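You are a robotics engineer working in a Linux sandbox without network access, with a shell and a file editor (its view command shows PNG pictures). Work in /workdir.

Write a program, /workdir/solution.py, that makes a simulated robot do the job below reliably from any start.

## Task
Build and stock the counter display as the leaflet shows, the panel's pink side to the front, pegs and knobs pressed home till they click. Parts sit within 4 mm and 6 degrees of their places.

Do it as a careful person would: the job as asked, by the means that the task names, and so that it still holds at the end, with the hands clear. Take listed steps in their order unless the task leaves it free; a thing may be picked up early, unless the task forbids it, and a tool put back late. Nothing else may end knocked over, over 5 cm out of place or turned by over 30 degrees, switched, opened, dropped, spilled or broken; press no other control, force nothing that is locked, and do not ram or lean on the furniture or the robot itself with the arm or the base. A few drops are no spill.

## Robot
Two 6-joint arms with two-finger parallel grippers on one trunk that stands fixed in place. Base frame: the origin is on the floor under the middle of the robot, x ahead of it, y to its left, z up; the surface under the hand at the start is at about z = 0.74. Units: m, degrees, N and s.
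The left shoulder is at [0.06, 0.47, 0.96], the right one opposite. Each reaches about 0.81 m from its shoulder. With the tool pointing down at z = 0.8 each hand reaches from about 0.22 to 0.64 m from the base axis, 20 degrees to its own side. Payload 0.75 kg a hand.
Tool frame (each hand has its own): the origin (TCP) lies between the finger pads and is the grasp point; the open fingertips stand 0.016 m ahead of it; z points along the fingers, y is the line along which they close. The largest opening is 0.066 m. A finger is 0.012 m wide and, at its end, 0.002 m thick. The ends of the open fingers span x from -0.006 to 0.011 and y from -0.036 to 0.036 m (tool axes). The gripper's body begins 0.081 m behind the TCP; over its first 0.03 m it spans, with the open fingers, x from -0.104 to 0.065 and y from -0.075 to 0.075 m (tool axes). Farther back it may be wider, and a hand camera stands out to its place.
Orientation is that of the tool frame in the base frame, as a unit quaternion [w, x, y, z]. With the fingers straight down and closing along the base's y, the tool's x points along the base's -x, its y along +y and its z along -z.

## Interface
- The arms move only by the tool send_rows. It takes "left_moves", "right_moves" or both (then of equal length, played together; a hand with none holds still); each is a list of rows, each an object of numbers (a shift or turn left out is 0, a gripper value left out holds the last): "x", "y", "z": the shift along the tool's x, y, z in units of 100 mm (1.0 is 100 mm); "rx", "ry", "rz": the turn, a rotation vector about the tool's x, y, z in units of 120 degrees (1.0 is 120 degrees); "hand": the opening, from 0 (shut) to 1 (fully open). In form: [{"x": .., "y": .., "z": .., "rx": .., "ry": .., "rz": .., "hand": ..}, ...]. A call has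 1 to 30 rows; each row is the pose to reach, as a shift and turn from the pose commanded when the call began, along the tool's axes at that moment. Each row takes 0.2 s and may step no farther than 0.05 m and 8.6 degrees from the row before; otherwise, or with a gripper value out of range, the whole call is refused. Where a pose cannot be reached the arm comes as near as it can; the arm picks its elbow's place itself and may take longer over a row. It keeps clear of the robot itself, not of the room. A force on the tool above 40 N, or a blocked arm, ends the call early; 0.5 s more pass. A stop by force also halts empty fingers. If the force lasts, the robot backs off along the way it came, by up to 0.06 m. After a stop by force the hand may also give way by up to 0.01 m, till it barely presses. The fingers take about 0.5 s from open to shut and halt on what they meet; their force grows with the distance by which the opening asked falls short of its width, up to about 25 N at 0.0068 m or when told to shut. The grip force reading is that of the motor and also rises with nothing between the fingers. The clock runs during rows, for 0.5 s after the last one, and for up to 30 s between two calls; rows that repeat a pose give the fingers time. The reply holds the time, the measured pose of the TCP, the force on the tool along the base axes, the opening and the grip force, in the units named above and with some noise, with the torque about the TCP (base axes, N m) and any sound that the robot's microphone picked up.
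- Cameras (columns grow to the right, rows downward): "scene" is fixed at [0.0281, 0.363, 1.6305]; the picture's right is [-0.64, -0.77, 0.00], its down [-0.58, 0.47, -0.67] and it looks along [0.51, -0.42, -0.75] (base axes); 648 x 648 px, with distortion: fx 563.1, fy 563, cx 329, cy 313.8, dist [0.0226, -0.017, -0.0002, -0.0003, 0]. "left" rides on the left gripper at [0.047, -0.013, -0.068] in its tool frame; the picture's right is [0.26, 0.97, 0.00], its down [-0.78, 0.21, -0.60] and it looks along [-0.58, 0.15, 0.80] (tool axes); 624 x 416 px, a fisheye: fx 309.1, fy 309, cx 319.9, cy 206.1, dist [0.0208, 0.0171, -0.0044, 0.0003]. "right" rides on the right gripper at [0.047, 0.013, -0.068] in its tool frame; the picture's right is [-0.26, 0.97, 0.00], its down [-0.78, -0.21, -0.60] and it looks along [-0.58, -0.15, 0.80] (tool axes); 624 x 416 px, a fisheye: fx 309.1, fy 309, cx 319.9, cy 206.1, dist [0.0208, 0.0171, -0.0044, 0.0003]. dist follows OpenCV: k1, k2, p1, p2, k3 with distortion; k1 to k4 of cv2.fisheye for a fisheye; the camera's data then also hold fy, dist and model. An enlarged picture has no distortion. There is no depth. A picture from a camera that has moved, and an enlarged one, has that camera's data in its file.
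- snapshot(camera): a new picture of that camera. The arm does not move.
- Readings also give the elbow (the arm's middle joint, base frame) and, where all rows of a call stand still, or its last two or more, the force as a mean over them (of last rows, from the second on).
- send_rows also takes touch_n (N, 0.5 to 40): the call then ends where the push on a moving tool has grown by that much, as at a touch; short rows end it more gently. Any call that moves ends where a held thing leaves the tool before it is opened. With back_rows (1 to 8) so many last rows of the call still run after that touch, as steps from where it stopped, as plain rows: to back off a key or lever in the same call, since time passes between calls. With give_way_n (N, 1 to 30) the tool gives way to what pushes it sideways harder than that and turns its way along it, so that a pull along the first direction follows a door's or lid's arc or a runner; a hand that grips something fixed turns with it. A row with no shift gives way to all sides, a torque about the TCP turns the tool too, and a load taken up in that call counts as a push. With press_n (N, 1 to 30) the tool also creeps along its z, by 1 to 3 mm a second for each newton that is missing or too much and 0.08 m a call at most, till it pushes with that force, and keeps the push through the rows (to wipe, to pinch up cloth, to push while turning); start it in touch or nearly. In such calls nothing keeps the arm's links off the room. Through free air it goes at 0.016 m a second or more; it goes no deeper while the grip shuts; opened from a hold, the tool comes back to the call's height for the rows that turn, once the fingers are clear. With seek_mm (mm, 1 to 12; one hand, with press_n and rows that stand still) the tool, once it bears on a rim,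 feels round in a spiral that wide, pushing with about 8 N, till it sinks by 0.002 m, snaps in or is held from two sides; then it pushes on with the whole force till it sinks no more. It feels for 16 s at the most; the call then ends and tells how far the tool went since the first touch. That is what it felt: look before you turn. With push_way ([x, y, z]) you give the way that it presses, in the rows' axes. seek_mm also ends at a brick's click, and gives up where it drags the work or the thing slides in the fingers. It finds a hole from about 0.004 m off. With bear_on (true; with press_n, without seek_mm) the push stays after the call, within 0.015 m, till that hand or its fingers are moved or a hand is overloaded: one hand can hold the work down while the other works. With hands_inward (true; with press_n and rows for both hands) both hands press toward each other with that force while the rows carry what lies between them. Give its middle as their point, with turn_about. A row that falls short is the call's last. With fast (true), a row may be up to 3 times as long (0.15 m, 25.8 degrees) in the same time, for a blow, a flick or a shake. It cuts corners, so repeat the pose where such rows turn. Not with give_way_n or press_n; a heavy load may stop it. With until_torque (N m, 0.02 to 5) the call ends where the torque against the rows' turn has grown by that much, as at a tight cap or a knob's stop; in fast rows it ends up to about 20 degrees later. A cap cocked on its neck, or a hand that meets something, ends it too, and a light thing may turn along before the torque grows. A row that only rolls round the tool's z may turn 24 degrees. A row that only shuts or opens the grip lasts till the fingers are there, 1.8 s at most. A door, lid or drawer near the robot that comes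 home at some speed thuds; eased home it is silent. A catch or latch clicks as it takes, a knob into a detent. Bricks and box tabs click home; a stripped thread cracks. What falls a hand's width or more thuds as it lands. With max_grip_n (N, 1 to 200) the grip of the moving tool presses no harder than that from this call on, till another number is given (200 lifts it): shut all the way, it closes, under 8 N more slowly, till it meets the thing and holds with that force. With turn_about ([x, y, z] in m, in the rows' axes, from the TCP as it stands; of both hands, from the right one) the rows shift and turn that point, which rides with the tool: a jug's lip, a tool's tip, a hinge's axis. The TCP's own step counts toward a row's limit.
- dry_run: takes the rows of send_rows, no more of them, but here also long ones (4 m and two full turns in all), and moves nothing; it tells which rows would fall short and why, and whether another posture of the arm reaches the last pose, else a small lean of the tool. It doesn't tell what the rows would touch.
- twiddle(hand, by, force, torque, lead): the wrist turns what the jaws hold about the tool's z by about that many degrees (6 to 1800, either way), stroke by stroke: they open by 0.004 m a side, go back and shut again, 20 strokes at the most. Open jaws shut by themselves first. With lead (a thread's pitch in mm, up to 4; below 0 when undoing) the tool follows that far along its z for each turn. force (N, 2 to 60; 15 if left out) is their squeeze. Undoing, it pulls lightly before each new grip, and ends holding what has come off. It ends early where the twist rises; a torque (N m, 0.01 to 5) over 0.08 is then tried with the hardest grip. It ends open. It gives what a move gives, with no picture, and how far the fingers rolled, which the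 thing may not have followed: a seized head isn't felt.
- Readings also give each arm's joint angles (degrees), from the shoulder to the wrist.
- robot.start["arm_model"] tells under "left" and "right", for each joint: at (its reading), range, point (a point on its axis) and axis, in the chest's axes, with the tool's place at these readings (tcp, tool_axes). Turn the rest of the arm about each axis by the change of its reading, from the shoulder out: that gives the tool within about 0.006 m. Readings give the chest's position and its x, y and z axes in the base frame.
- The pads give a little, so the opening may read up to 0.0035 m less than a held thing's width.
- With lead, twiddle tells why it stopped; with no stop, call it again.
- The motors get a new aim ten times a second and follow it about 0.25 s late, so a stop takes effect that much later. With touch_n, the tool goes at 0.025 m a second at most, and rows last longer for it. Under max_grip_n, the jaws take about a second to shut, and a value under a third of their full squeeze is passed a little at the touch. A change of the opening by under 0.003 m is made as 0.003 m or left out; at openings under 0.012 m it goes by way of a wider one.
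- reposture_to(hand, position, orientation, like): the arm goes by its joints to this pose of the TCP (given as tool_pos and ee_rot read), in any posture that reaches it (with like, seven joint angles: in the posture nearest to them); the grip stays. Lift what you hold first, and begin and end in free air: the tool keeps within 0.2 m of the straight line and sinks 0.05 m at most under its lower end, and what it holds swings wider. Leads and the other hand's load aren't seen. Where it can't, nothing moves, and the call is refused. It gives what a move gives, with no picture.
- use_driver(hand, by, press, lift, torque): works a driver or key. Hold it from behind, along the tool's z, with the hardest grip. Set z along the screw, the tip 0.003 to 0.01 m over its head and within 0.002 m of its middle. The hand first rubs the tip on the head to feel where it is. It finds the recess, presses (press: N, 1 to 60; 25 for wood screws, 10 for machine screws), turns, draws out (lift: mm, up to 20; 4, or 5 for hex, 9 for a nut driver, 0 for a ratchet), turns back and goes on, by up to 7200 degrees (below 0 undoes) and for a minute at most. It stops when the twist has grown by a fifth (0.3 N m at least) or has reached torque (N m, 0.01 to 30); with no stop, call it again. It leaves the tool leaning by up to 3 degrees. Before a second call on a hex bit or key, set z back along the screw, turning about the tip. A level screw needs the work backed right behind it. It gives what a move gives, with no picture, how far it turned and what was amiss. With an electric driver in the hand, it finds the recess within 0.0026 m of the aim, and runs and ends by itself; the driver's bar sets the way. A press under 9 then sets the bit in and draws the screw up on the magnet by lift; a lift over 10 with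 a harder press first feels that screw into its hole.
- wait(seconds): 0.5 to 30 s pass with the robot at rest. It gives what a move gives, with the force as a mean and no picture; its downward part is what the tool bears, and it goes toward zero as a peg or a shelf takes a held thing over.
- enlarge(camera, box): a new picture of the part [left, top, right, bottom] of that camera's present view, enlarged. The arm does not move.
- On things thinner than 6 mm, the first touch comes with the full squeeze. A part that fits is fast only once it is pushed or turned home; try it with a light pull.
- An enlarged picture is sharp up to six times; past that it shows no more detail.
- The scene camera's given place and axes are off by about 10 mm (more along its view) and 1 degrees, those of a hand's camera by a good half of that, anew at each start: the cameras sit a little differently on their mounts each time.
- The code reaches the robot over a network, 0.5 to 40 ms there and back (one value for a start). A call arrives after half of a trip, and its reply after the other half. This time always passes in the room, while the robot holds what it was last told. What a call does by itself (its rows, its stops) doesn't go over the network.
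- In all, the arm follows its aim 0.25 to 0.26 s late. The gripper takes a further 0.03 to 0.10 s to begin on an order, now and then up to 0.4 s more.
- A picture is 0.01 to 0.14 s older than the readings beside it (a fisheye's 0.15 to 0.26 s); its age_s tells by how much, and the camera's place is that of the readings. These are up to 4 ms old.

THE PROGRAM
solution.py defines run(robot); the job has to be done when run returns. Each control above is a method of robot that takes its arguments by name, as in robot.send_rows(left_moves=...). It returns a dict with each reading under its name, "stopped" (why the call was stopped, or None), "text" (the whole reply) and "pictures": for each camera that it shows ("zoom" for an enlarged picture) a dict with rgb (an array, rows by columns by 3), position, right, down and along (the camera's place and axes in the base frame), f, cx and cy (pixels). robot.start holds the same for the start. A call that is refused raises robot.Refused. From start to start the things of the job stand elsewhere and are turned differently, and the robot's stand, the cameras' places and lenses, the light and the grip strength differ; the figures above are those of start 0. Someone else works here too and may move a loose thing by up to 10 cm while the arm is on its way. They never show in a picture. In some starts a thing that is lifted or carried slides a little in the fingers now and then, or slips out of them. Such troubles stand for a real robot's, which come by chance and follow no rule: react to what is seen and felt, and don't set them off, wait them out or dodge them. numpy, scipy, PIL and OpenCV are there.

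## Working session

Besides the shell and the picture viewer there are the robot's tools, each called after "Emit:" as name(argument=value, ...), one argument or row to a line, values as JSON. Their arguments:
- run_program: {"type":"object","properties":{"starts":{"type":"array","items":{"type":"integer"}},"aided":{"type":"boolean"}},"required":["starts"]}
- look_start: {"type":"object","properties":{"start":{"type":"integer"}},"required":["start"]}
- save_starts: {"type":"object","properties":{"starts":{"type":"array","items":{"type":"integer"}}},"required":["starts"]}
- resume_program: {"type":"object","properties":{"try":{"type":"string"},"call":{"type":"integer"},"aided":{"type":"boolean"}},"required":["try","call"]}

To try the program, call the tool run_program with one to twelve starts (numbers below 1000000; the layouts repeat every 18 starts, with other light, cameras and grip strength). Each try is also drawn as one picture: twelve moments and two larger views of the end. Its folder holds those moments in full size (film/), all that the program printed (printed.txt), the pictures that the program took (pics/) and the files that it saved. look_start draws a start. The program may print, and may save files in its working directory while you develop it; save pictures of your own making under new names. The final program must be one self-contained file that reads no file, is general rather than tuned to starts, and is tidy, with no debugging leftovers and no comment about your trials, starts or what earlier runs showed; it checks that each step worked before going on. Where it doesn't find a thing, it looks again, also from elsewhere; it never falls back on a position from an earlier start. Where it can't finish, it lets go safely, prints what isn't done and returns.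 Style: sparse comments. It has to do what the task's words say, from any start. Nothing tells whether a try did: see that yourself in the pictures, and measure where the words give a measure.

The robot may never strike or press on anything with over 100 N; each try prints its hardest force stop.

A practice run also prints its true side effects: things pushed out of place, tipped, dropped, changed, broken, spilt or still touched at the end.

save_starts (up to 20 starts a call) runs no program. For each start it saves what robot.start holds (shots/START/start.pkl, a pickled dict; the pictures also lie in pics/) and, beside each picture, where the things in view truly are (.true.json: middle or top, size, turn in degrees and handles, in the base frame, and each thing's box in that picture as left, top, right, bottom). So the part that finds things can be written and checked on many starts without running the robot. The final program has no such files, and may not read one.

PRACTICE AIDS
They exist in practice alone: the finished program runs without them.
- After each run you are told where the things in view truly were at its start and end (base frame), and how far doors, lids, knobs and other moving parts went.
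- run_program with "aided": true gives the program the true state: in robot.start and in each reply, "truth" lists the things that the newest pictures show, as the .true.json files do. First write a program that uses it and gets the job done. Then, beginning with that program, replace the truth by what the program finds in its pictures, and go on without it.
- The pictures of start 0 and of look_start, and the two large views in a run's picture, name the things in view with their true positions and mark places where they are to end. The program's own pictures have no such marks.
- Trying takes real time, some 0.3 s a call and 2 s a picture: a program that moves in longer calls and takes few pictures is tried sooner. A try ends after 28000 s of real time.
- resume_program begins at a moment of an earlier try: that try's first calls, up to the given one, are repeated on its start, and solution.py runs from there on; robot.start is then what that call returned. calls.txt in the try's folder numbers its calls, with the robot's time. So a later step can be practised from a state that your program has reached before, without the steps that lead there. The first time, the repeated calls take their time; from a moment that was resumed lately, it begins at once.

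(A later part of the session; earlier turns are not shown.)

```bash
cd /workdir; cat src/06_motion.py src/09_handling.py
```

```text
# ---------------------------------------------------------------- moving

EFFORT = np.array([0.55, 0.5, 0.4, 0.2, 0.22, 0.14])  # metres of way that a radian of each joint counts for
HARDLY = np.array([0.02, 0.03, 0.04, 0.2, 0.08, 0.2]) * DEG
MARGIN = 0.022
STRETCHED = 46 * DEG
PLATFORM_X, PLATFORM_Z = 0.185, 0.84
PLATFORM = Solid(grid((-1, PLATFORM_X), (-1, 1), (0, PLATFORM_Z)))  # what the robot stands on


def eased(length):
    """Shares of a way that is `length` full steps long, slow at both ends."""
    steps = np.r_[0.5, np.ones(max(0, int(np.ceil(length - 1.45)))), 0.6, 0.27, 0.1]
    return np.cumsum(steps) / steps.sum()


def strides(poses, step, turn_step):
    """The length of each move between poses, in steps of the given sizes."""
    turns = norm(rotvec(np.swapaxes(poses[:-1, :3, :3], 1, 2) @ poses[1:, :3, :3]))
    return np.maximum(norm(np.diff(poses[:, :3, 3], axis=0)) / step, turns / turn_step)


class Mover:
    """Drives the arms and keeps them off what is known of the room."""

    daring = 0  # the margins shrink with it, once a step has found no way

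    def __init__(self, robot):
        self.robot = robot
        self.belief = Belief()
        self.left, self.right = self.arms = [Arm(self.belief, side, robot.start) for side in ("left", "right")]
        self.things, self.fixtures = [], []
        self.heard = ""

    def other(self, arm):
        return self.right if arm is self.left else self.left

    # ------------------------------------------------------------ clearance

    def obstacles(self, skip=()):
        return [(body.shape, body.pose) for body in self.things + self.fixtures if body.known and body not in skip]

    def gaps(self, centres, radii, skip=(), arm=None, most=0.05, floor=TABLE):
        """For each set of spheres, its smallest gap to the room and to the given arm."""
        points = centres.reshape(-1, 3)
        sizes = np.broadcast_to(radii, centres.shape[:-1]).ravel()
        x, _, z = points.T
        gap = np.minimum(np.minimum(z - floor, np.maximum(x - PLATFORM_X, z - PLATFORM_Z)) - sizes, most)

        def within(low, high):
            near = np.flatnonzero((z < high[2] + sizes + most) & (z > low[2] - sizes - most))
            reach = (sizes[near] + most)[:, None]
            return near[((points[near] > low - reach) & (points[near] < high + reach)).all(1)]

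        for shape, place in self.obstacles(skip):
            corners = apply(place, np.vstack([solid.corners for solid in shape.solids]))
            near = within(corners.min(0), corners.max(0))
            if len(near):
                gap[near] = np.minimum(gap[near], shape.distance(apply(inv(place), points[near])) - sizes[near])
        if arm:
            theirs, their_radii = arm.beads(arm.joints)
            for part in np.array_split(np.arange(len(theirs)), [5, 13]):
                reach = their_radii[part, None]
                near = within((theirs[part] - reach).min(0), (theirs[part] + reach).max(0))
                if len(near):
                    apart = (cdist(points[near], theirs[part]) - their_radii[part]).min(1)
                    gap[near] = np.minimum(gap[near], apart - sizes[near] - 0.008)
        return gap.reshape(centres.shape[:-1]).min(-1)

    def clearance(self, arm, q, width=None, load=None, skip=(), alone=False):
        centres, radii = arm.beads(q, width, load)
        return self.gaps(centres, radii, [*skip, arm.load], None if alone else self.other(arm))

    def route(self, arm, goal, width):
        """Corner points of a free way in joint space, if one is found."""
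        ends = np.array([arm.joints, goal])
        load = arm.load_beads()
        room = self.clearance(arm, ends, width, load)
        tools = arm.tool_at(ends)

        def reach(a, b):
            """How far the straight way from a to b is free."""
            q = np.linspace(a, b, int(norm((b - a) * EFFORT) / 0.012) + 2)
            gone = cdist(arm.tool_at(q)[:, :3, 3], tools[:, :3, 3])
            needed = np.minimum((room - 0.002 + gone / (4 + self.daring)).min(1), MARGIN - 0.003 * self.daring)
            free = (leeway(q) > min(0, leeway(ends).min() - 0.01)) & (self.clearance(arm, q, width, load) >= needed)
            return b if free.all() else q[max(0, int(0.8 * (free.argmin() - 1)))]

        def grow(tree, towards):
            nearest = tree[norm((np.array([way[-1] for way in tree]) - towards) * EFFORT).argmin()]
            tree.append(nearest + [reach(nearest[-1], towards)])
            return tree[-1]

        def length(way):
            return norm(np.diff(way, axis=0) * EFFORT).sum() + 0.05 * len(way)

        if reach(ends[0], goal) is goal:
            return [goal]
        trees, found = [[[ends[0]]], [[ends[1]]]], []
        for k in range(500):
            up, back, inward = RNG.uniform(0, (0.25, 0.1, 0.1)) * RNG.uniform(0.2, 1)
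            tool = tools[k % 2]
            aside = shifted(tool, up * Z - back * tool[:3, 2] + inward * unit((arm.shoulder - tool[:3, 3]) * [1, 1, 0]))
            drawn = ends[0] + RNG.uniform(0, 1, 6) * (ends[1] - ends[0]) + RNG.normal((0, -0.3, -0.1, 0, 0, 0), 0.3)
            first = grow(trees[k % 2], arm.solve(aside)[0] if k < 8 or k % 6 < 2 else drawn)
            second = grow(trees[1 - k % 2], first[-1])
            if second[-1] is first[-1]:
                found.append((first + second[-2::-1])[::1 - 2 * (k % 2)])
            if found and k > 16:
                break
        else:
            return None
        way = min(found, key=length)
        for _ in range(12 * len(way)):
            i, j = np.sort(RNG.choice(len(way) - 1, 2, replace=False)) if len(way) > 2 else (0, 0)
            a = way[i] + RNG.choice((0, 0, 0.5)) * (way[i + 1] - way[i])
            b = way[j] + RNG.choice((1, 1, 0.5)) * (way[j + 1] - way[j])
            corners = np.round(way[:i + 1] + [a, b] + way[j + 1:], 9)
            shorter = [corner for corner, _ in itertools.groupby(map(tuple, corners))]
            if length(shorter) < length(way) - 1e-6 and reach(a, b) is b:
                way = list(np.array(shorter))
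        return way[1:]

    # ------------------------------------------------------------ commands

    def take(self, reply):
        for arm in self.arms:
            before = arm.joints
            arm.read(reply)
            arm.wander(before)
        self.heard += reply["text"]

    def send(self, arm, commands, hand=None, **options):
        """Plays joint commands as rows. Returns whether they all ran."""
        poses = [arm.command]
        for goal in arm.flange(np.array(commands)):
            n = int(strides(np.array([poses[-1], goal]), 0.049, 8.4 * DEG)[0]) + 1
            poses += list(between(poses[-1], goal, np.arange(1, n + 1) / n))
        while len(poses) > 1:
            twists = np.array([offset(poses[0], goal) for goal in poses[1:31]])
            twists = twists[:np.argmax(np.r_[norm(twists[:, 3:]) > 160 * DEG, True])]
            rows = [dict(zip(("x", "y", "z", "rx", "ry", "rz"), map(float, np.r_[t[:3] * 10, t[3:] / (120 * DEG)])))
                    for t in twists]
            if hand is not None:
                rows[0]["hand"] = float(np.clip(hand / OPENING, 0, 1))
            reply = self.robot.send_rows(**{arm.side + "_moves": rows}, **options)
            self.take(reply)
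            poses = poses[len(rows):]
            arm.command, arm.calls = poses[0], arm.calls + 1
            if reply["stopped"] or "stopped in row" in reply["text"]:
                for either in self.arms:
                    either.command, either.calls = either.flange(either.rest(either.joints)), np.inf
                return False
            if "out of reach" in reply["text"]:
                arm.guess_command()
                return False
        return True

    def follow(self, arm, path, force=None, hand=None, rest=False):
        """Leads the joints along a path, ahead of their sag and friction."""
        path = np.array(path)
        start, way = arm.joints, np.zeros(6)
        commands = []
        forces = np.zeros((len(path), 1)) + (np.zeros(3) if force is None else force)
        for before, q, push in zip([start, *path], path, forces):
            way = np.where(abs(q - before) > 2e-5, np.sign(q - before), way)
            commands.append(arm.rest(q) + way * arm.play(q) + arm.give(q, push))
        done = self.send(arm, commands + commands[-1:] + [arm.rest(path[-1])] * rest, hand)
        if done and force is None:
            moved = abs(path[-1] - path[max(-len(path), -5)]) > 0.8 * DEG
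            arm.drift = arm.drift + 0.4 * moved * np.clip(path[-1] - arm.joints, -0.6 * DEG, 0.6 * DEG)
        return done

    def resume(self, arm):
        """Makes the commanded pose known again."""
        goal = arm.flange(arm.rest(arm.joints) - arm.drift)
        x, y, z, w = Rotation.from_matrix(goal[:3, :3]).as_quat()
        try:
            self.take(self.robot.reposture_to(hand=arm.side, position=goal[:3, 3].tolist(), orientation=[w, x, y, z],
                                              like=np.insert(arm.joints * arm.mirror / DEG, 2, 0).tolist()))
        except self.robot.Refused:
            return
        arm.command, arm.drift, arm.calls = goal, np.zeros(6), 0

    def draw_in(self, arm):
        """Bends an outstretched elbow. Friction feigns a great force there, unless shoulder and elbow move in turn."""
        bend = STRETCHED - arm.joints[2]
        steps = arm.joints + bend * np.array([[0, 0, 0, 0, 0, 0], [0, -0.7, 0, 0, 0, 0], [0, -0.7, 1, 0, 0, 0]])
        wrists = arm.chain(arm.true(steps))[0][:, 3]
        steps[1:, 3:] = arm.solve(shifted(arm.tool.pose, wrists[1:] - wrists[0]))[0][:, 3:]
        path = np.vstack([a + eased(bend / (3 * DEG))[:, None] * (b - a) for a, b in zip(steps, steps[1:])])
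        room = self.clearance(arm, np.vstack([arm.joints, path]), None, arm.load_beads())
        if leeway(path).min() > 0 and room.min() > min(room[0] - 0.002, MARGIN):
            self.follow(arm, path)

    def travel(self, arm, goal, hand=None, way_made=True):
        """Goes round the obstacles to a pose or to joint angles. Empty fingers narrow before it, or widen after it."""
        hand = arm.width if hand is None or arm.load else hand
        width = min(hand, arm.width)
        if np.ndim(goal) == 2:
            goal, slack = arm.solve(goal)
            if slack < -0.03 - 0.01 * self.daring:
                raise NoWay(f"out of the {arm.side} arm's reach")
        for _ in range(4):
            if arm.joints[2] < min(STRETCHED - 4 * DEG, goal[2] - 10 * DEG):
                self.draw_in(arm)
            if arm.calls > 15:
                self.resume(arm)
            way, path = self.route(arm, goal, width), [arm.joints]
            if not way and not self.other(arm).load and way_made:
                self.park(self.other(arm), False)
                way = self.route(arm, goal, width)
            if not way:
                raise NoWay(f"no free way for the {arm.side} arm")
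            for corner in way:
                poses = arm.flange(np.linspace(path[-1], corner, 20))
                length = max(19 * strides(poses, 0.043, 7.5 * DEG).max(), abs(corner - path[-1]).max() / (9 * DEG))
                path += list(path[-1] + eased(length)[:, None] * (corner - path[-1]))
            if self.follow(arm, path[1:], hand=hand if width < arm.width else None, rest=True):
                if hand > width + 0.003:
                    self.grip(arm, hand)
                return
            self.check_hold(arm)
            if arm.joints[2] > STRETCHED + 5 * DEG:
                break
        raise Trouble(f"the {arm.side} arm was stopped on its way")

    def line(self, arm, goal, step=0.012, force=None):
        """Moves the tool straight to a true pose, with a force behind it if one is given."""
        start = arm.tool.pose
        length = strides(np.array([start, goal]), step, min(step / 0.18, 7 * DEG))[0]
        path, slack = arm.solve(between(start, goal, eased(length)))
        if slack[-1] < -0.12:
            raise Trouble(f"out of the {arm.side} arm's reach")
        return self.follow(arm, path, force)

    def ease(self, arm, goal, step=0.003, force=np.zeros(3), learn=0.15):
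        """A short, exact move. Joints that hardly have to turn keep their command; the others' misses are noted."""
        start, q = arm.joints, arm.solve(goal)[0]
        way = np.sign(q - start) * (abs(q - start) > HARDLY)
        first, last = (np.where(way.astype(bool) | force.any(), arm.rest(k) + way * arm.play(k) + arm.give(k, force),
                                arm.refine(start, arm.command)) for k in (start, q))
        shares = eased(norm((goal - arm.tool.pose)[:3, 3]) / step)
        done = self.send(arm, first + shares[1:, None] * (last - first))
        miss = learn * abs(way) * np.clip(q - arm.joints, -0.5 * DEG, 0.5 * DEG)
        arm.drift, arm.stick = arm.drift + miss, np.clip(arm.stick + way * miss, -0.7 * FRICTION, FRICTION)
        return done

    def settle(self, arm, goal, point, tolerance, lean, tries, loose=None):
        """Corrects the tool till a point of it is where `goal` has it; along `loose` it matters less.
        Gives up where that makes things worse. Returns the distance that is left."""
        stretch, best = np.eye(3) - (0 if loose is None else 0.7 * np.outer(loose, loose)), np.inf
        for done in itertools.count():
            q, now = arm.joints, arm.tool.pose
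            miss, tilt = stretch @ (apply(goal, point) - apply(now, point)), rotvec(goal[:3, :3] @ now[:3, :3].T)
            best = min(best, norm(miss))
            if norm(miss) < tolerance and norm(tilt) < lean or done == tries or norm(miss) > 2 * best + 0.002:
                return norm(miss)
            slope = arm.jacobian(arm.true(q), apply(now, point) - arm.errors[12:])
            weight = 0.6 * tolerance / lean
            rows = np.vstack([stretch @ slope[:3], weight * slope[3:]])
            wish = np.r_[miss, weight * tilt * (norm(tilt) > 0.6 * lean)]
            step = np.linalg.solve(rows.T @ rows + np.diag([1e-5, 1e-3, 1e-5, 2e-3, 2e-3, 1e-4]), rows.T @ wish)
            step *= abs(step) * norm(rows.T) > 0.25 * tolerance
            held = arm.refine(q, arm.command) - arm.rest(q)
            edge = np.sign(step) * arm.play(q)
            held = np.where((edge - held) * step > 0, held + 0.85 * (edge - held), held)
            if not self.send(arm, [arm.rest(q) + held + step] * 2):
                return np.inf

    def grip(self, arm, width, force=None):
        options = {} if force is None else {"max_grip_n": force}
        self.send(arm, [arm.refine(arm.joints, arm.command)], width, **options)

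    def check_hold(self, arm):
        if arm.load and (arm.width < arm.held_width - 0.0035 or arm.width < 0.0003):
            part, arm.load = arm.load, None
            part.attach(None)
            raise Lost(part)

    def relax(self, arm):
        """Takes the push off the tool."""
        self.send(arm, [arm.rest(arm.joints)] * 2)

    def park(self, arm, way_made=True):
        self.travel(arm, aim((0.27, 0.45 * arm.sign, 1.07), 0, 5 * DEG), way_made=way_made)

# ---------------------------------------------------------------- handling

TIP = np.array([0.0037, 0, 0.016])  # the middle between the fingertips, in the tool frame
STAND_OFF = 0.045


def pinches(points, closings, ways):
    """Tool poses with the fingertips at the points, closing along the given lines and pointing the given ways."""
    poses = frame(points, ways, closings)
    return np.concatenate([poses, poses @ turn(np.pi * Z)]) @ pose(-TIP)


def leaning(azimuths, tilts):
    return heading(azimuths) * np.sin(tilts)[:, None] - Z * np.cos(tilts)[:, None]


def backed(poses, distance):
    return poses @ pose(-distance * Z)


class Handler(Finder):
    """Takes parts up and sets them down."""

    def comfort(self, arm, stations):
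        """Rates sets of tool poses by the arm's postures; -inf where it can't go through them."""
        q, slack = arm.solve(stations)
        smooth = abs(np.diff(q, axis=1)).max((1, 2), initial=0) < 1.2
        lowest = (stations[..., 2, :3] @ arm.palm[:, :3].T - arm.palm[:, 3]).min(-1) + stations[..., 2, 3]
        stretched = np.maximum(75 * DEG - q[..., 2].min(1), 0)
        score = 2 * np.minimum(slack.min(1), 0.3) - 2 * stretched ** 2 - 10 * np.maximum(stretched - 42 * DEG, 0)
        return np.where((slack.min(1) > 0.02 - 0.015 * self.daring) & smooth & (lowest.min(1) > TABLE), score, -np.inf)

    def fitness(self, arm, stations, width, skip, bonus, most=150, alone=True):
        """Rates sets of tool poses by their comfort and room; -inf where any pose of a set is no good."""
        score = bonus + self.comfort(arm, stations)
        rated = np.full(len(score), -np.inf)
        order = np.argsort(-score)[:np.isfinite(score).sum()]
        for some in np.array_split(order, np.arange(most, len(order), most))[:8]:
            if len(some):
                q = arm.solve(stations[some])[0].reshape(-1, 6)
                room = self.clearance(arm, q, width, None, skip, alone).reshape(len(some), -1).min(1)
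                room += self.daring * MM
                rated[some] = np.where(room > 0.0015, score[some] - 0.004 / np.clip(room, 1e-4, 0.02), -np.inf)
            if np.isfinite(rated).sum() > most / 3:
                break
        return rated

    def pick_stations(self, body, grasps, lift):
        tools = body.pose @ grasps
        return np.stack([backed(tools, STAND_OFF), backed(tools, STAND_OFF / 2), tools, shifted(tools, lift)], -3)

    def place_stations(self, tools, hover):
        return np.stack([shifted(tools, hover), tools, backed(tools, STAND_OFF / 2), backed(tools, STAND_OFF)], -3)

    def choose(self, body, grasps, bonus, opening, lift, targets=None, hover=None, held=None, least=-np.inf):
        """The arm and grasp (with its number) that suit both where a part is and one of the poses it may be given."""
        best, held = (least, None, None, None), grasps if held is None else held
        picks = self.pick_stations(body, grasps, lift)
        for arm in (arm for arm in self.arms if not arm.load):
            score, hand = bonus, arm.hand_beads(opening)[::3]
            for poses, beads, room in ((held, arm.palm, 0.005), (backed(grasps, STAND_OFF), hand, 0.012)):
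                gaps = body.shape.distance(apply(poses, beads[:, :3])) - beads[:, 3]
                score = np.where(gaps.min(1) > room, score, -np.inf)
            if targets is not None:
                fair = np.flatnonzero(np.isfinite(score + self.comfort(arm, picks)))
                stations = self.place_stations(targets[:, None] @ held[fair], hover)
                swing = abs(arm.solve(stations[:, :, 0])[0] - arm.solve(picks[fair, -1])[0])[..., 3:].sum(-1)
                rated = self.fitness(arm, stations.reshape(-1, *stations.shape[2:]), opening, [body],
                                     (score[fair] - 0.06 * swing).ravel(), 400)
                score[fair] = rated.reshape(swing.shape).max(0)
            score = self.fitness(arm, picks, opening, [body], score)
            best = max(best, (score.max(), arm, grasps[score.argmax()], score.argmax()), key=lambda choice: choice[0])
        if best[1] is None:
            raise NoHold(body)
        print("GRASP", body.name, best[1].side, fmt(apply(best[2], TIP) / MM), "z", fmt(best[2][:3, 2], 2), "x", fmt(best[2][:3, 0], 2), round(best[0], 2))
        return best[1:]

    def make_way(self, arm, goal):
        """Parks the other arm if it stands near where this one is going."""
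        other = self.other(arm)
        mine = arm.beads(np.linspace(arm.joints, arm.solve(goal)[0], 4)[1:])[0].reshape(-1, 3)
        if cdist(mine, other.beads(other.joints)[0]).min() < 0.14:
            self.park(other)

    def sight(self, camera, body):
        """Looks at a body. Returns the share of its edges that the picture bears out."""
        found = self.study(self.shoot(camera), body, 0.42)
        return found[0] if found else 0.0

    def approach(self, arm, body, grasp, opening, doubt, radius=None, tolerance=1 * MM):
        """Brings the open fingers round a part, having looked at it from close by."""
        arm.opening, shares = opening, []

        def look(least):
            shot = self.shoot(arm.camera, radius and apply(body.pose @ grasp, TIP), radius)
            found = self.spot(shot, body, [least, doubt + variances(4, 0), doubt + variances(8, 0)], None, 0.42, 0.68)
            shares.append(found[0] if found else 0.0)
            if shares[-1] < 0.15 or len(shares) > 1 and max(shares) < 0.48:
                raise Lost(body)

        edge_on = body in self.cards and body.pose[2, 2] > 0.9
        self.make_way(arm, body.pose @ grasp)
        self.travel(arm, body.pose @ shifted(backed(grasp, STAND_OFF), -0.04 * Y * edge_on), hand=opening)
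        look(doubt)
        if edge_on:
            self.line(arm, backed(body.pose @ grasp, STAND_OFF))
        self.line(arm, backed(body.pose @ grasp, 0.022))
        self.settle(arm, backed(body.pose @ grasp, 0.022), TIP, 1.5 * tolerance, 1.5 * DEG, 3, arm.tool.pose[:3, 2])
        look(0.1 * doubt)
        self.line(arm, body.pose @ grasp, 0.008)
        if self.settle(arm, body.pose @ grasp, TIP, tolerance, 1.0 * DEG, 5) > 3 * tolerance:
            print("  > again", body.name, twist(offset(body.pose @ grasp @ pose(TIP), arm.tool.pose @ pose(TIP))), fmt(arm.joints / DEG, 0))
            self.line(arm, backed(body.pose @ grasp, 0.022))
            self.line(arm, body.pose @ grasp, 0.008)
            self.settle(arm, body.pose @ grasp, TIP, tolerance, 1.0 * DEG, 1)
        print("  > at", body.name, twist(offset(body.pose @ grasp @ pose(TIP), arm.tool.pose @ pose(TIP))), fmt(arm.joints / DEG, 0))

    def clasp(self, arm, body, grasp, thickness, more=0.003, play=2.0, gropes=()):
        """Shuts the fingers on a part, which then rides with the tool. Where they catch on something beside
        the part, they try again with each of the shifts in `gropes`."""
        for shift in (*gropes, None):
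            self.send(arm, [arm.rest(arm.joints) + arm.give(arm.joints, -Z)], 0)
            if shift is None or arm.width < thickness + more:
                break
            print("  > grope", arm.width, shift)
            self.grip(arm, arm.opening)
            self.settle(arm, body.pose @ shifted(grasp, shift), TIP, 0.6 * MM, 1.0 * DEG, 5)
        if not thickness - 0.0042 < arm.width < thickness + more or arm.width < 0.0004:
            self.release(arm)
            raise Trouble(f"the fingers missed the {body.name}")
        body.attach(arm.tool)
        body.local = shifted(body.local, -apply(body.local @ grasp, TIP)[1] * Y)
        body.loosen(variances(np.array([0.5, 0.3, 0.5]) * play, play), arm.tool.pose @ pose(TIP))
        arm.load, arm.held_width = body, min(arm.width, thickness)

    def release(self, arm, doubt=variances(1.0, 1.0), opening=None):
        """Opens the fingers and draws them straight back."""
        body, arm.load = arm.load, None
        if body:
            body.attach(None)
            body.loosen(doubt)
        self.grip(arm, opening or arm.opening)
        self.line(arm, backed(arm.tool.pose, STAND_OFF))

    def best_target(self, arm, targets, hover, bonus=0.0):
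        """Of the poses that the load may be given, the one that suits the arm best."""
        stations = self.place_stations(targets @ inv(arm.load.local), hover)
        score = self.fitness(arm, stations, min(arm.opening, arm.width + 0.016), [arm.load], bonus)
        if np.isinf(score.max()):
            raise NoWay(f"no way to set the {arm.load.name} down")
        return targets[score.argmax()]

    def lift(self, arm, way):
        """Draws the load straight out of its place. Rocks it where it sticks, and puts it back if that is no help."""
        start, name, along = arm.tool.pose, arm.load.name, unit(way)
        rocks = np.vstack([0 * Z] + [size * ring_of(along, 4)[[0, 2, 1, 3]] for size in (0.0015, 0.003, 0.004, 0.002)])
        stuck, gone = 0, 0.0
        while stuck < len(rocks):
            if gone < (0.03 if stuck else 0.012):
                pull = min(1 + 2 * stuck, 11) * along
                self.ease(arm, shifted(start, (gone + 0.007) * along + rocks[stuck]), 0.003, pull, 0)
            else:
                self.line(arm, shifted(start, way), 0.008)
            self.check_hold(arm)
            before, gone = gone, (arm.tool.pose - start)[:3, 3] @ along
            print("  > lift", stuck, fmt((arm.tool.pose - start)[:3, 3] / MM))
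            if gone > norm(way) - 0.012:
                return
            stuck += gone < before + 0.0015
        self.line(arm, start, 0.006)
        self.release(arm, variances(2, 1))
        raise Trouble(f"the {name} did not come up")

    def set_down(self, arm, target):
        """Lowers the load to a pose on the table till it bears on it, and lets go."""
        goal = target @ inv(arm.load.local)
        self.make_way(arm, goal)
        self.travel(arm, shifted(goal, 0.04 * Z))
        self.line(arm, shifted(goal, 0.011 * Z))
        self.check_hold(arm)
        for _ in range(7):
            height = arm.tool.position[2]
            self.ease(arm, shifted(goal, (height - 0.003 - goal[2, 3]) * Z), force=-1.5 * Z, learn=0)
            if arm.tool.position[2] > height - 0.001 and height < goal[2, 3] + 0.009:
                break
        arm.load.shape = BALL if arm.load in self.knobs else arm.load.shape
        self.release(arm, variances(2, 1 if arm.load in self.tubs else 5))
```

```bash
cd /workdir; cat src/08_finding.py; cat src/05_arm.py
```

```text
# ---------------------------------------------------------------- finding the parts

SURVEY = np.array([[10, 23, 61, -2, 102, -70], [52, 20, 54, -26, 103, -56], [35, 26, 55, 25, 103, 20],
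                   [37, 35, 34, 24, 100, 64], [42, 25, 55, 4, 76, 121]]) * DEG
CARD_ORDER = ("red", "yellow", "blue", "purple")  # left to right, as on the leaflet
TUB_ORDER = ("black", "orange", "green")
BALL = ball_shape()
KNOB_RESTS = ((0, 1), (22, 4), (53, 8), (93, 14), (138, 9), (159, 5))  # tilts, and how many headings are tried for each
# For a part on its side: its middle, the tilt of its axis, the middle's height, its footprint, and its rolls.
LYING = {"post": ((4, 0, -100), 90, 11.5, (215, 23), (0, 90, 180, 270)),
         "peg": ((0, 0, -22), 85.6, 7.9, (58, 11), (90,)),
         "tub": ((0, 0, -21), 90, 20.5, (42, 40), (0,)),
         "card": ((0, 0, -28), 90, 5.3, (82, 50), (90, 270))}


def lying(kind, roll):
    """The pose of a part that lies along x round the origin."""
    middle, tilt, height = LYING[kind][:3]
    return pose(height * MM * Z, spin(1, tilt * DEG) @ spin(2, roll * DEG)) @ pose(-MM * np.array(middle))


def standing(x, y, z, yaw):
    return pose((x, y, z), spin(2, yaw))


def facing(x, y, yaw):
    """Of yaw and its opposite, the one that turns a thing's front to the robot."""
    return yaw + np.pi * (heading(yaw + np.pi / 2) @ (x, y, 0) < 0)


def level(shift, yaw, lean=0.1, height=0.2):
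    """The covariance of a thing that stands on a known surface."""
    return variances((shift, shift, height), (lean, lean, yaw))


POST_DOUBT, PEG_DOUBT = level(4, 1.5, 0.7, 1.0), variances((2.5, 0.7, 3), (1.5, 3, 0))


class Finder(Watcher):
    """Finds the parts on the table."""

    def __init__(self, robot):
        super().__init__(robot)

        def part(name, shape):
            self.things.append(Body(self.belief, name, shape))
            return self.things[-1]

        self.base, self.panel, self.header = (part(name, shape()) for name, shape in (
            ("base", base_shape), ("panel", panel_shape), ("header", header_shape)))
        self.posts = [part("post", post_shape()) for _ in range(2)]
        self.pegs = [part("peg", peg_shape()) for _ in range(4)]
        self.cards = [part(colour + " card", card_shape(colour)) for colour in CARD_ORDER]
        self.knobs = [part("knob", BALL) for _ in range(2)]
        self.tubs = [part(colour + " tub", tub_shape(colour)) for colour in TUB_ORDER]
        self.rest_noted = False

    def review(self, body, shots, least=0.5):
        """Fits a body to earlier shots. Returns how many edge points bear it out, and what share they are."""
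        now, good, total = Shot(None, None, self.arms).stance, 0.0, 1e-6
        for shot in shots:
            self.recall(shot.stance)
            found = self.study(shot, body, least)
            if found:
                good, total = good + found[1] * (found[0] >= least), total + found[1] / max(found[0], 0.05)
        self.recall(now)
        return good, good / total

    def identify(self, bodies, guesses, cov, shots, least=0.5, within=np.inf):
        """Keeps the guess at the bodies' poses that the shots bear out best, if any is good enough. Gives its score."""
        before = self.belief.save()
        best = (0.0, before)
        for guess in guesses:
            for body, place in zip(bodies, guess):
                body.put(place, cov)
            ahead = sorted(shots, key=lambda shot: -apply(inv(shot.place), guess[0][:3, 3])[2] /
                           norm(shot.place[:3, 3] - guess[0][:3, 3]) ** 1.5)
            good, share = np.mean([self.review(body, ahead, least) for body in bodies], 0)
            if good * share > best[0] and share > 0.7 * least and norm(bodies[0].position - guess[0][:3, 3]) < within:
                best = (good * share, self.belief.save())
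            self.belief.restore(before)
        self.belief.restore(best[1])
        return best[0]

    def vacant(self, height, margin=0.004):
        """The places of a chart that nothing known takes up."""
        points = grid(MAP_X, MAP_Y, [height])[:, None]
        return (self.gaps(points, 0.0) > margin).reshape(len(MAP_X), -1)

    def fix(self, name, shape, place, beside):
        """Notes a fixture, whose place is as well known as that of a part beside it."""
        body = next((body for body in self.fixtures if body.name == name), None)
        if not body:
            body = Body(self.belief, name, shape)
            self.fixtures.append(body)
        body.put(standing(*place[:2, 3], TABLE, bearing(place[:3, 0])), np.zeros((6, 6)), beside)
        body.attach(None)

    def find_base(self, shots):
        height = TABLE + BASE_HEIGHT * MM
        for _, x, y, yaw in spots(self.chart(shots, "white", height), 330, 150, 20, 3):
            if self.identify([self.base], [[standing(x, y, height, yaw + half)] for half in (0, np.pi)],
                             level(20, 5), shots, 0.65):
                return

    def find_sheets(self, shots):
        _, x, y, yaw = spots(self.chart(shots, "pink", 0.80, 0.865), 273, 30, 16)[0]
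        guess, rack = standing(x, y, 0.876, facing(x, y, yaw)), rack_shape(146, 39, 18)
        self.fix("sheet rack", rack, guess @ pose(-0.015 * Y), None)
        if self.identify([self.panel], [[guess]], level(10, 2, 3.0, 1.5), shots):
            foot = self.panel.pose @ pose(-PANEL_HEIGHT * MM * Z)
            self.fix("sheet rack", rack, foot @ pose(-0.026 * Y), self.panel)
            beside = standing(*apply(foot, -0.053 * Y)[:2], 0.794, bearing(foot[:3, 0]))
            if self.identify([self.header], [[beside]], level(5, 1, 2.0, 1.5), shots, 0.4):
                self.fix("sheet rack", rack, self.header.pose @ pose(0.026 * Y), self.header)

    def find_posts(self, shots):
        ends = np.array(spots(self.chart(shots, "wood", 0.84, 0.89, 0.94), 22, most=2))[:, 1:3]
        for _ in range(2):
            yaw = bearing(ends[1] - ends[0]) + np.pi / 2  # square holes hold them square to their row
            guesses = [[standing(x, y, 0.955, yaw + half) @ pose(-TENON_X * MM * X) for x, y in ends]
                       for half in (0, np.pi)]
            if not self.identify(self.posts, guesses, POST_DOUBT, shots):
                return
            ends = np.array([apply(post.pose, TENON_X * MM * X)[:2] for post in self.posts])
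        self.fix("post rack", rack_shape(56, 21, 30), standing(*ends.mean(0), 0, yaw + np.pi / 2), self.posts[0])

    def find_cards(self, shots):
        found = np.array([spots(self.chart(shots, card.shape.colour, 0.775, 0.815), 48, 8)[0] for card in self.cards])
        middle, square = found[:, 1:3].mean(0), cv2.minAreaRect(found[:, 1:3].astype(np.float32))[2] * DEG
        yaw = max((square, square + np.pi / 2), key=lambda yaw: np.cos(2 * (found[:, 3] - yaw)).sum())
        yaw = facing(*middle, yaw)
        guess = [standing(x, y, 0.812, yaw) for _, x, y, _ in found]
        if self.identify(self.cards, [guess], level(2, 2, 1.5, 1.0), shots):
            self.fix("card rack", rack_shape(76, 46, 13), standing(*middle, 0, yaw), self.cards[0])

    def find_pegs(self, shots):
        chart = self.chart(shots, "steel", 0.761) * self.vacant(0.765, 0.01)
        row = np.array([-69, -23, 23, 69])
        _, x, y, yaw = spots(chart, 52, 10, row=row)[0]
        places = (x, y, 0.7605) + row[:, None] * MM * heading(yaw + np.pi / 2)
        guesses = [[frame(place, heading(yaw + half), Z) @ pose(0.023 * Z) for place in places] for half in (0, np.pi)]
        if self.identify(self.pegs, guesses, PEG_DOUBT, shots):
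            self.fix("peg rack", rack_shape(84, 13, 12), standing(x, y, 0, yaw + np.pi / 2), self.pegs[0])

    def find_rest(self, shots):
        """Notes the leaflet, and the low rack that may be empty."""
        self.rest_noted = True
        paper = cv2.blur(self.chart(shots, "white", 0.745) * self.vacant(0.765, 0.02), (3, 3)) > 0.45
        outlines = cv2.findContours(paper.astype(np.uint8), cv2.RETR_EXTERNAL, cv2.CHAIN_APPROX_SIMPLE)[0]
        if outlines:
            hull = cv2.approxPolyDP(cv2.convexHull(max(outlines, key=cv2.contourArea)), 2, True)[:, 0]
            hull = np.column_stack([MAP_X[hull[:, 1]], MAP_Y[hull[:, 0]]])
            a, b = max(zip(hull, np.roll(hull, 1, 0)),
                       key=lambda ends: np.ptp(ends, 0)[1] * (np.mean(ends, 0)[0] < hull[:, 0].max() - 0.02))
            half = norm(b - a) / 2 / MM + 10
            board = [(u, v, z) for u in (-half, half + 80) for v, z in ((0, 0), (80, 300), (200, 0))]
            middle = (a + b) / 2
            self.fix("leaflet", Shape("white").block(board, False),
                     standing(*middle, 0, facing(*middle, bearing(b - a))), self.base)
        chart = np.maximum(self.chart(shots, "pale wood", 0.748), self.chart(shots, "pink", 0.755))
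        score, x, y, yaw = spots(chart * self.vacant(0.747, 0.006), 124, 28)[0]
        if score > 0.3:
            self.fix("knob rack", rack_shape(45, 16, 8), standing(x, y, 0, yaw), self.base)

    def find_knob(self, knob, shots):
        chart = self.chart(shots, "pink", 0.755) * self.vacant(0.76)
        for score, x, y, _ in spots(chart, 26, most=3):
            if score > 0.2 and self.identify([knob], [[pose((x, y, 0.754))]], variances(3, 0), shots):
                return

    def find_tub(self, tub, shots):
        chart = self.chart(shots, tub.shape.colour, 0.782) * self.vacant(0.77)
        for score, x, y, _ in spots(chart, 42, most=4):
            if score > 0.08 and self.identify([tub], [[pose((x, y, 0.782))]], level(3, 0, 0.3, 0.5), shots):
                return

    def find_fallen(self, body, shots):
        height, size, rolls = LYING[body.kind][2:]
        turns = np.arange(0, 360, 20 if body in self.tubs else 180) * DEG
        rests = [turn(angle * Z) @ lying(body.kind, roll) for angle in turns for roll in rolls]
        rests += [turn(np.pi * X), pose(TUB_HEIGHT * MM * Z)] * (body in self.tubs)
        for floor in (TABLE, TABLE + BASE_HEIGHT * MM):
            chart = self.chart(shots, body.shape.colour, floor + height * MM) * self.vacant(floor + 0.007)
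            for score, x, y, yaw in spots(chart, *size, most=2):
                guesses = [[standing(x, y, floor, yaw) @ rest] for rest in rests]
                if score > 0.15 and self.identify([body], guesses, variances(3, 4), shots, 0.55):
                    return

    def haunts(self, body):
        """The poses at which a lost part is looked for first."""
        return [body.pose, body.origin]

    def find_part(self, body, shots):
        """Finds a single part, where it is likely to be, or else anywhere on the table."""
        body.shape = BALL if body in self.knobs else body.shape
        if body.origin is not None:
            if self.identify([body], [[place] for place in self.haunts(body)], variances(4, 4), shots, 0.55, 0.013):
                return
        if body in self.tubs:
            self.find_tub(body, shots)
        elif body in self.knobs:
            self.find_knob(body, shots)
        if not body.known and body.origin is not None and body.kind in LYING:
            self.find_fallen(body, shots)

    def find_all(self, shots):
        """Finds the lost parts. One that isn't found still counts as an obstacle where it was last."""
        lost = [body for body in self.things if body.lost]
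        for body in lost:
            body.known = False
        for bodies, find in (([self.base], self.find_base), ([self.panel, self.header], self.find_sheets),
                             (self.posts, self.find_posts), (self.cards, self.find_cards), (self.pegs, self.find_pegs)):
            if not all(body.known or body.origin is not None and body is not self.base for body in bodies):
                self.frame_shots(shots)
                find(shots)
        self.frame_shots(shots)
        if len(self.fixtures) == 4 and not self.rest_noted:
            self.find_rest(shots)
        for body in lost:
            if not body.known and body is not self.base:
                self.find_part(body, shots)
        for body in lost:
            body.lost, body.known = not body.known, body.known or body.origin is not None

    def survey(self):
        """Looks over the whole table with both hands, and again from other places for what is missing."""
        shots = []
        for attempt in range(3):
            for arm in (arm for arm in self.arms if not arm.load):
                self.park(self.other(arm))
                pictures, own = [], []
                for joints in SURVEY:
                    joints = (joints + attempt * RNG.uniform(-1, 1, 6) * [0.12, 0, 0, 0.15, 0, 0.3]) * arm.mirror
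                    raised = joints - np.arange(attempt, 12)[:, None] * (0, 0.05, 0, 0, 0, 0)
                    self.travel(arm, raised[np.argmax(self.clearance(arm, raised, OPENING) > MARGIN)], hand=OPENING)
                    pictures.append(self.picture(arm.camera))
                    own.append(Shot(None, arm.camera, self.arms))
                self.balance(arm.camera, pictures)
                for picture, shot in zip(pictures, own):
                    shot.view = View(picture, self.gains[arm.side])
                self.calibrate(arm, own)
                shots += own
            self.park(self.right)
            self.find_all(shots)
            if not any(body.lost for body in self.things):
                return
        raise Trouble("not found: " + ", ".join(body.name for body in self.things if body.lost))

    def free_arm(self, point):
        return self.left if (point[1] > -0.05 or self.right.load) and not self.left.load else self.right

    def views_round(self, arm, point, rise, near, far, skip=()):
        """Brings a hand's camera to one side of a point after another."""
        points = point + 0.012 * ring_of(Z, 4)
        for side in unit(heading(bearing(arm.shoulder - point) + np.array([0, 1.4, -1.4, 2.6])) + rise * Z):
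            self.travel(arm, self.vantage(arm, points, lambda ways: 6 * ways @ side, near, far, skip), hand=OPENING)
            yield arm

    def tell_ends(self, bodies, middle, axis, cov):
        """Looks from close by whether a row of parts is turned half round an axis through their middles."""
        arm, middle = self.free_arm(bodies[0].position), np.array(middle) * MM
        points = [apply(body.pose, middle) for body in bodies]
        self.travel(arm, self.vantage(arm, points, lambda ways: -6 * (ways[:, 2] - 0.95) ** 2, 0.14, 0.24, bodies))
        shots = [self.shoot(arm.camera, point, 0.04) for point in points]
        self.frame_shots(shots)
        before, outcomes = self.belief.save(), []
        for flip in (np.eye(4), pose(middle) @ turn(np.pi * axis) @ pose(-middle)):
            scores = [self.identify([body], [[body.pose @ flip]] * 5, cov, [shot]) for body, shot in zip(bodies, shots)]
            outcomes.append((sum(scores) * all(scores), self.belief.save()))
            print("  > ends", bodies[0].name, fmt(scores, 0))
            self.belief.restore(before)
        self.belief.restore(max(outcomes, key=lambda outcome: outcome[0])[1])
        self.park(arm)

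    def orient(self, knob):
        """Finds which way up a knob lies, unless that is known."""
        if knob.shape is not BALL:
            return
        arm, shots = self.free_arm(knob.position), []
        self.make_way(arm, aim(knob.position + 0.05 * Z, 0, 0))
        axes = [spin(2, 2 * np.pi * k / n) @ spin(1, tilt * DEG) for tilt, n in KNOB_RESTS for k in range(n)]
        for _ in self.views_round(arm, knob.position, 0.9, 0.12, 0.2, [knob]):
            knob.loosen(variances(1 if shots else 3, 0))
            shots.append(self.shoot(arm.camera, knob.position, 0.035))
            if (self.study(shots[-1], knob) or [0])[0] < 0.4:
                break
            if len(shots) > 2:
                self.frame_shots(shots)
                knob.shape = knob_shape()
                guesses = [[pose(knob.position, axis)] for axis in axes]
                if self.identify([knob], guesses, variances(1.5, (9, 9, 0)), shots):
                    return
                knob.shape = BALL
        raise Lost(knob)

    def search(self, body):
        """Looks for a part round the place where it was last, then over the whole table."""
        body.attach(None)
        arm = self.free_arm(body.position)
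        self.park(self.other(arm))
        shots, below = [], np.r_[body.position[:2], (body.position[2] + TABLE) / 2]
        for _ in self.views_round(arm, below, 1.2, 0.2, 0.32, [body]):
            shots.append(self.shoot(arm.camera))
            if len(shots) > 2:
                self.find_all(shots)
            if not body.lost:
                return
        self.survey()

# ---------------------------------------------------------------- an arm

UPPER, FOREARM, HAND = np.array([0.05955, 0, 0.3]), 0.3, 0.2
LIMITS = np.array([[-170, -100, 12, -165, 10, -170], [170, 68, 170, 165, 122, 170]]) * DEG
SAG = np.array([0, 1.44, 0.7, 5, 3.2, 5]) * DEG
FRICTION = np.array([0.13, 0.47, 0.35, 0.15, 0.2, 0.18]) * DEG
LOAD_FRICTION = np.array([0, 0.66, 0.1, 0, 0, 0]) * DEG
STIFFNESS = np.array([200, 200, 400, 56, 88, 56])
WANDER = variances(0.5, 0.12)
OPENING = 0.066
FINGER = finger_beads()


def leeway(q):
    """How far joints are from their limits, and from folding the gripper against the forearm."""
    folded = np.maximum(103 * DEG - q[..., 4], 100 * DEG - abs(q[..., 5]))
    return np.minimum(np.minimum(q - LIMITS[0], LIMITS[1] - q).min(-1), folded)


class Arm:
    """Kinematics and their errors. Joint angles are the motors' own unless they are called true."""

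    def __init__(self, belief, side, start):
        self.belief, self.side, self.sign = belief, side, 1 if side == "left" else -1
        self.mirror = np.array([self.sign, 1, 1, self.sign, 1, self.sign])
        self.shoulder = np.add(start["arm_model"][side]["point"][1], start["chest position"])
        self.slot = belief.enrol(self, 15)
        self.errors = np.zeros(15)  # each joint's offset, its give under weight, and the shoulder's shift
        belief.reset(self.slot, np.diag(np.r_[np.array([0.9, 0.4, 0.4, 3, 1.5, 3, 0, 0.3, 0.5, 4, 4, 4]) * DEG,
                                              [5 * MM] * 3] ** 2))
        self.palm = palm_beads(self.sign)
        self.load, self.held_width, self.opening, self.way_out = None, 0.0, OPENING, None
        self.read(start)
        self.command = self.flange(self.joints)
        self.drift, self.stick = np.zeros(6), np.zeros(6)  # what is learnt of the joints' sag and friction
        self.calls = np.inf  # since the commanded pose was last known for sure
        self.tool, self.camera = Body(belief, side + " tool"), Body(belief, side)
        self.tool.put(self.pose, WANDER, self)
        self.mount = inv(self.command) @ camera_pose(start["pictures"][side])
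        self.camera.put(self.tool.pose @ self.mount, variances((4.5, 4.5, 9), 0.45), self.tool)

    def read(self, reply):
        w, x, y, z = reply[self.side + "_ee_rot"]
        reading = pose(reply[self.side + "_tool_pos"], Rotation.from_quat([x, y, z, w]).as_matrix())
        angles = np.delete(reply[self.side + "_joint angles"], 2) * DEG * self.mirror
        reading[:3, :3] = between(reading, self.flange(angles), [0.4])[0, :3, :3]
        self.joints = self.refine(angles, reading)
        self.width = reply[self.side + "_grip_width"]
        self.wrench = np.r_[reply[self.side + "_wrist_force"], reply[self.side + "_torque"]]

    def refine(self, joints, reading):
        """The joints near the given ones that lead to a pose that was read."""
        for _ in range(2):
            now = self.flange(joints)
            miss = np.r_[(reading - now)[:3, 3], rotvec(reading[:3, :3] @ now[:3, :3].T)]
            slope = self.jacobian(joints)
            joints = joints + np.linalg.solve(slope.T @ slope + 1e-5 * np.eye(6), slope.T @ miss)
        return joints

    def chain(self, q):
        """The points and directions of the six axes, and the tool's pose."""
        r1 = spin(2, -q[..., 0])
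        r2 = r1 @ spin(1, q[..., 1])
        r3 = r2 @ spin(1, q[..., 2])
        r5 = r3 @ spin(2, -q[..., 3]) @ spin(1, q[..., 4])
        elbow = self.shoulder + r2 @ UPPER
        wrist = elbow + FOREARM * r3[..., 2]
        shoulder = np.broadcast_to(self.shoulder, elbow.shape)
        points = np.stack([shoulder, shoulder, elbow, wrist, wrist, wrist], -2)
        axes = np.stack([-r1[..., 2], r1[..., 1], r1[..., 1], -r3[..., 2], r5[..., 1], -r5[..., 2]], -2)
        return points, axes, pose(wrist + HAND * r5[..., 2], r5 @ spin(2, -q[..., 5]))

    def flange(self, q):
        return self.chain(q)[2]

    def jacobian(self, q, point=None):
        points, axes, tool = self.chain(q)
        return np.vstack([np.cross(axes, (tool[:3, 3] if point is None else point) - points).T, axes.T])

    def weight(self, q):
        """The torque of the arm's own weight about each joint, in a measure of its own."""
        points, axes, tool = self.chain(q)
        masses = (points[..., 2, :], 1.0, 2), (points[..., 3, :], 0.7, 5), (apply(tool, (-0.012, 0, -0.12)), 1.0, 6)
        return sum(mass * (np.arange(6) < n) * (axes * np.cross(at[..., None, :] - points, -Z)).sum(-1)
                   for at, mass, n in masses)

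    def true(self, q):
        return q + self.errors[:6] + self.errors[6:12] * self.weight(q)

    @property
    def pose(self):
        return shifted(self.flange(self.true(self.joints)), self.errors[12:])

    def slope(self):
        rows = np.zeros((6, len(self.belief.cov)))
        turns = self.jacobian(self.true(self.joints), -self.errors[12:])
        rows[:, self.slot] = np.hstack([turns, turns * self.weight(self.joints), np.eye(6, 3)])
        return rows

    def correct(self, step):
        self.errors = self.errors + step

    def wander(self, since):
        """Lets the part of the tool's error that no joint explains change with the way gone."""
        keep = np.exp(-abs(self.joints - since).sum() / 1.2)
        self.belief.rewrite(self.tool.slot, keep * np.eye(len(self.belief.cov))[self.tool.slot])
        self.tool.local = nudge(keep * offset(np.eye(4), self.tool.local))
        self.tool.loosen((1 - keep ** 2) * WANDER)

    def tool_at(self, q):
        return shifted(self.flange(self.true(q)), self.errors[12:]) @ self.tool.local

    def solve(self, goal):
        """The joints that bring the tool to its true poses, and the slack (reachable if positive)."""
        goal = goal @ inv(self.tool.local)
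        way = goal[..., :3, 3] - HAND * goal[..., :3, 2] - self.shoulder - self.errors[12:]
        upper, crank, span = norm(UPPER), np.arctan2(UPPER[0], UPPER[2]), norm(way)
        bend = np.arccos(np.clip((span ** 2 - upper ** 2 - FOREARM ** 2) / (2 * upper * FOREARM), -1, 1))
        q1, q3 = -bearing(way), bend + crank
        q2 = np.arctan2(norm(way[..., :2]), way[..., 2]) - crank \
            - np.arctan2(FOREARM * np.sin(bend), upper + FOREARM * np.cos(bend))
        r = spin(1, -q2 - q3) @ spin(2, q1) @ goal[..., :3, :3]
        true = np.stack([q1, q2, q3, -bearing(r[..., :2, 2]), np.arccos(np.clip(r[..., 2, 2], -1, 1)),
                         -np.arctan2(r[..., 2, 1], -r[..., 2, 0])], -1)
        q = 2 * true - self.true(true)
        return q, np.minimum(leeway(q), (upper + FOREARM - 0.002 - span) / 0.06)

    def play(self, q):
        return FRICTION + self.stick + LOAD_FRICTION * abs(self.weight(q))

    def rest(self, q):
        """The command under which the joints stay at q without leaning on their friction."""
        return q - SAG * self.weight(q) + self.drift

    def give(self, q, force):
        """What the command has to add for the tool to push with a force, and a torque if one follows it."""
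        return self.jacobian(q)[:len(force)].T @ force / STIFFNESS

    def guess_command(self):
        """Takes the commanded pose to be what the motors' torques tell."""
        self.command, self.calls = self.flange(self.rest(self.joints) - self.give(self.joints, self.wrench)), np.inf

    def hand_beads(self, width):
        finger = FINGER + [0, width / 2, 0, 0]
        return np.vstack([finger, finger * [1, -1, 1, 1], self.palm])

    def beads(self, q, width=None, load=None):
        """Centres and radii of spheres that fill the arm and, if given, spheres that ride on the tool."""
        points, _, tool = self.chain(self.true(q))
        hand = self.hand_beads(self.width if width is None else width)
        hand = hand if load is None else np.vstack([hand, load])
        shoulder, elbow, wrist = (points[..., k:k + 1, :] for k in (1, 2, 3))
        links = [shoulder + np.linspace(0, 1, 5)[:, None] * (elbow - shoulder),
                 elbow + np.linspace(0.12, 0.9, 8)[:, None] * (wrist - elbow)]
        centres = np.concatenate(links + [apply(tool @ self.tool.local, hand[:, :3])], -2)
        return centres + self.errors[12:], np.r_[0.07, 0.06, 0.06, 0.065, 0.05, [0.038] * 8, hand[:, 3]]

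    def load_beads(self):
        if self.load:
            return np.column_stack([apply(self.load.local, self.load.beads[:, :3]), self.load.beads[:, 3]])
```

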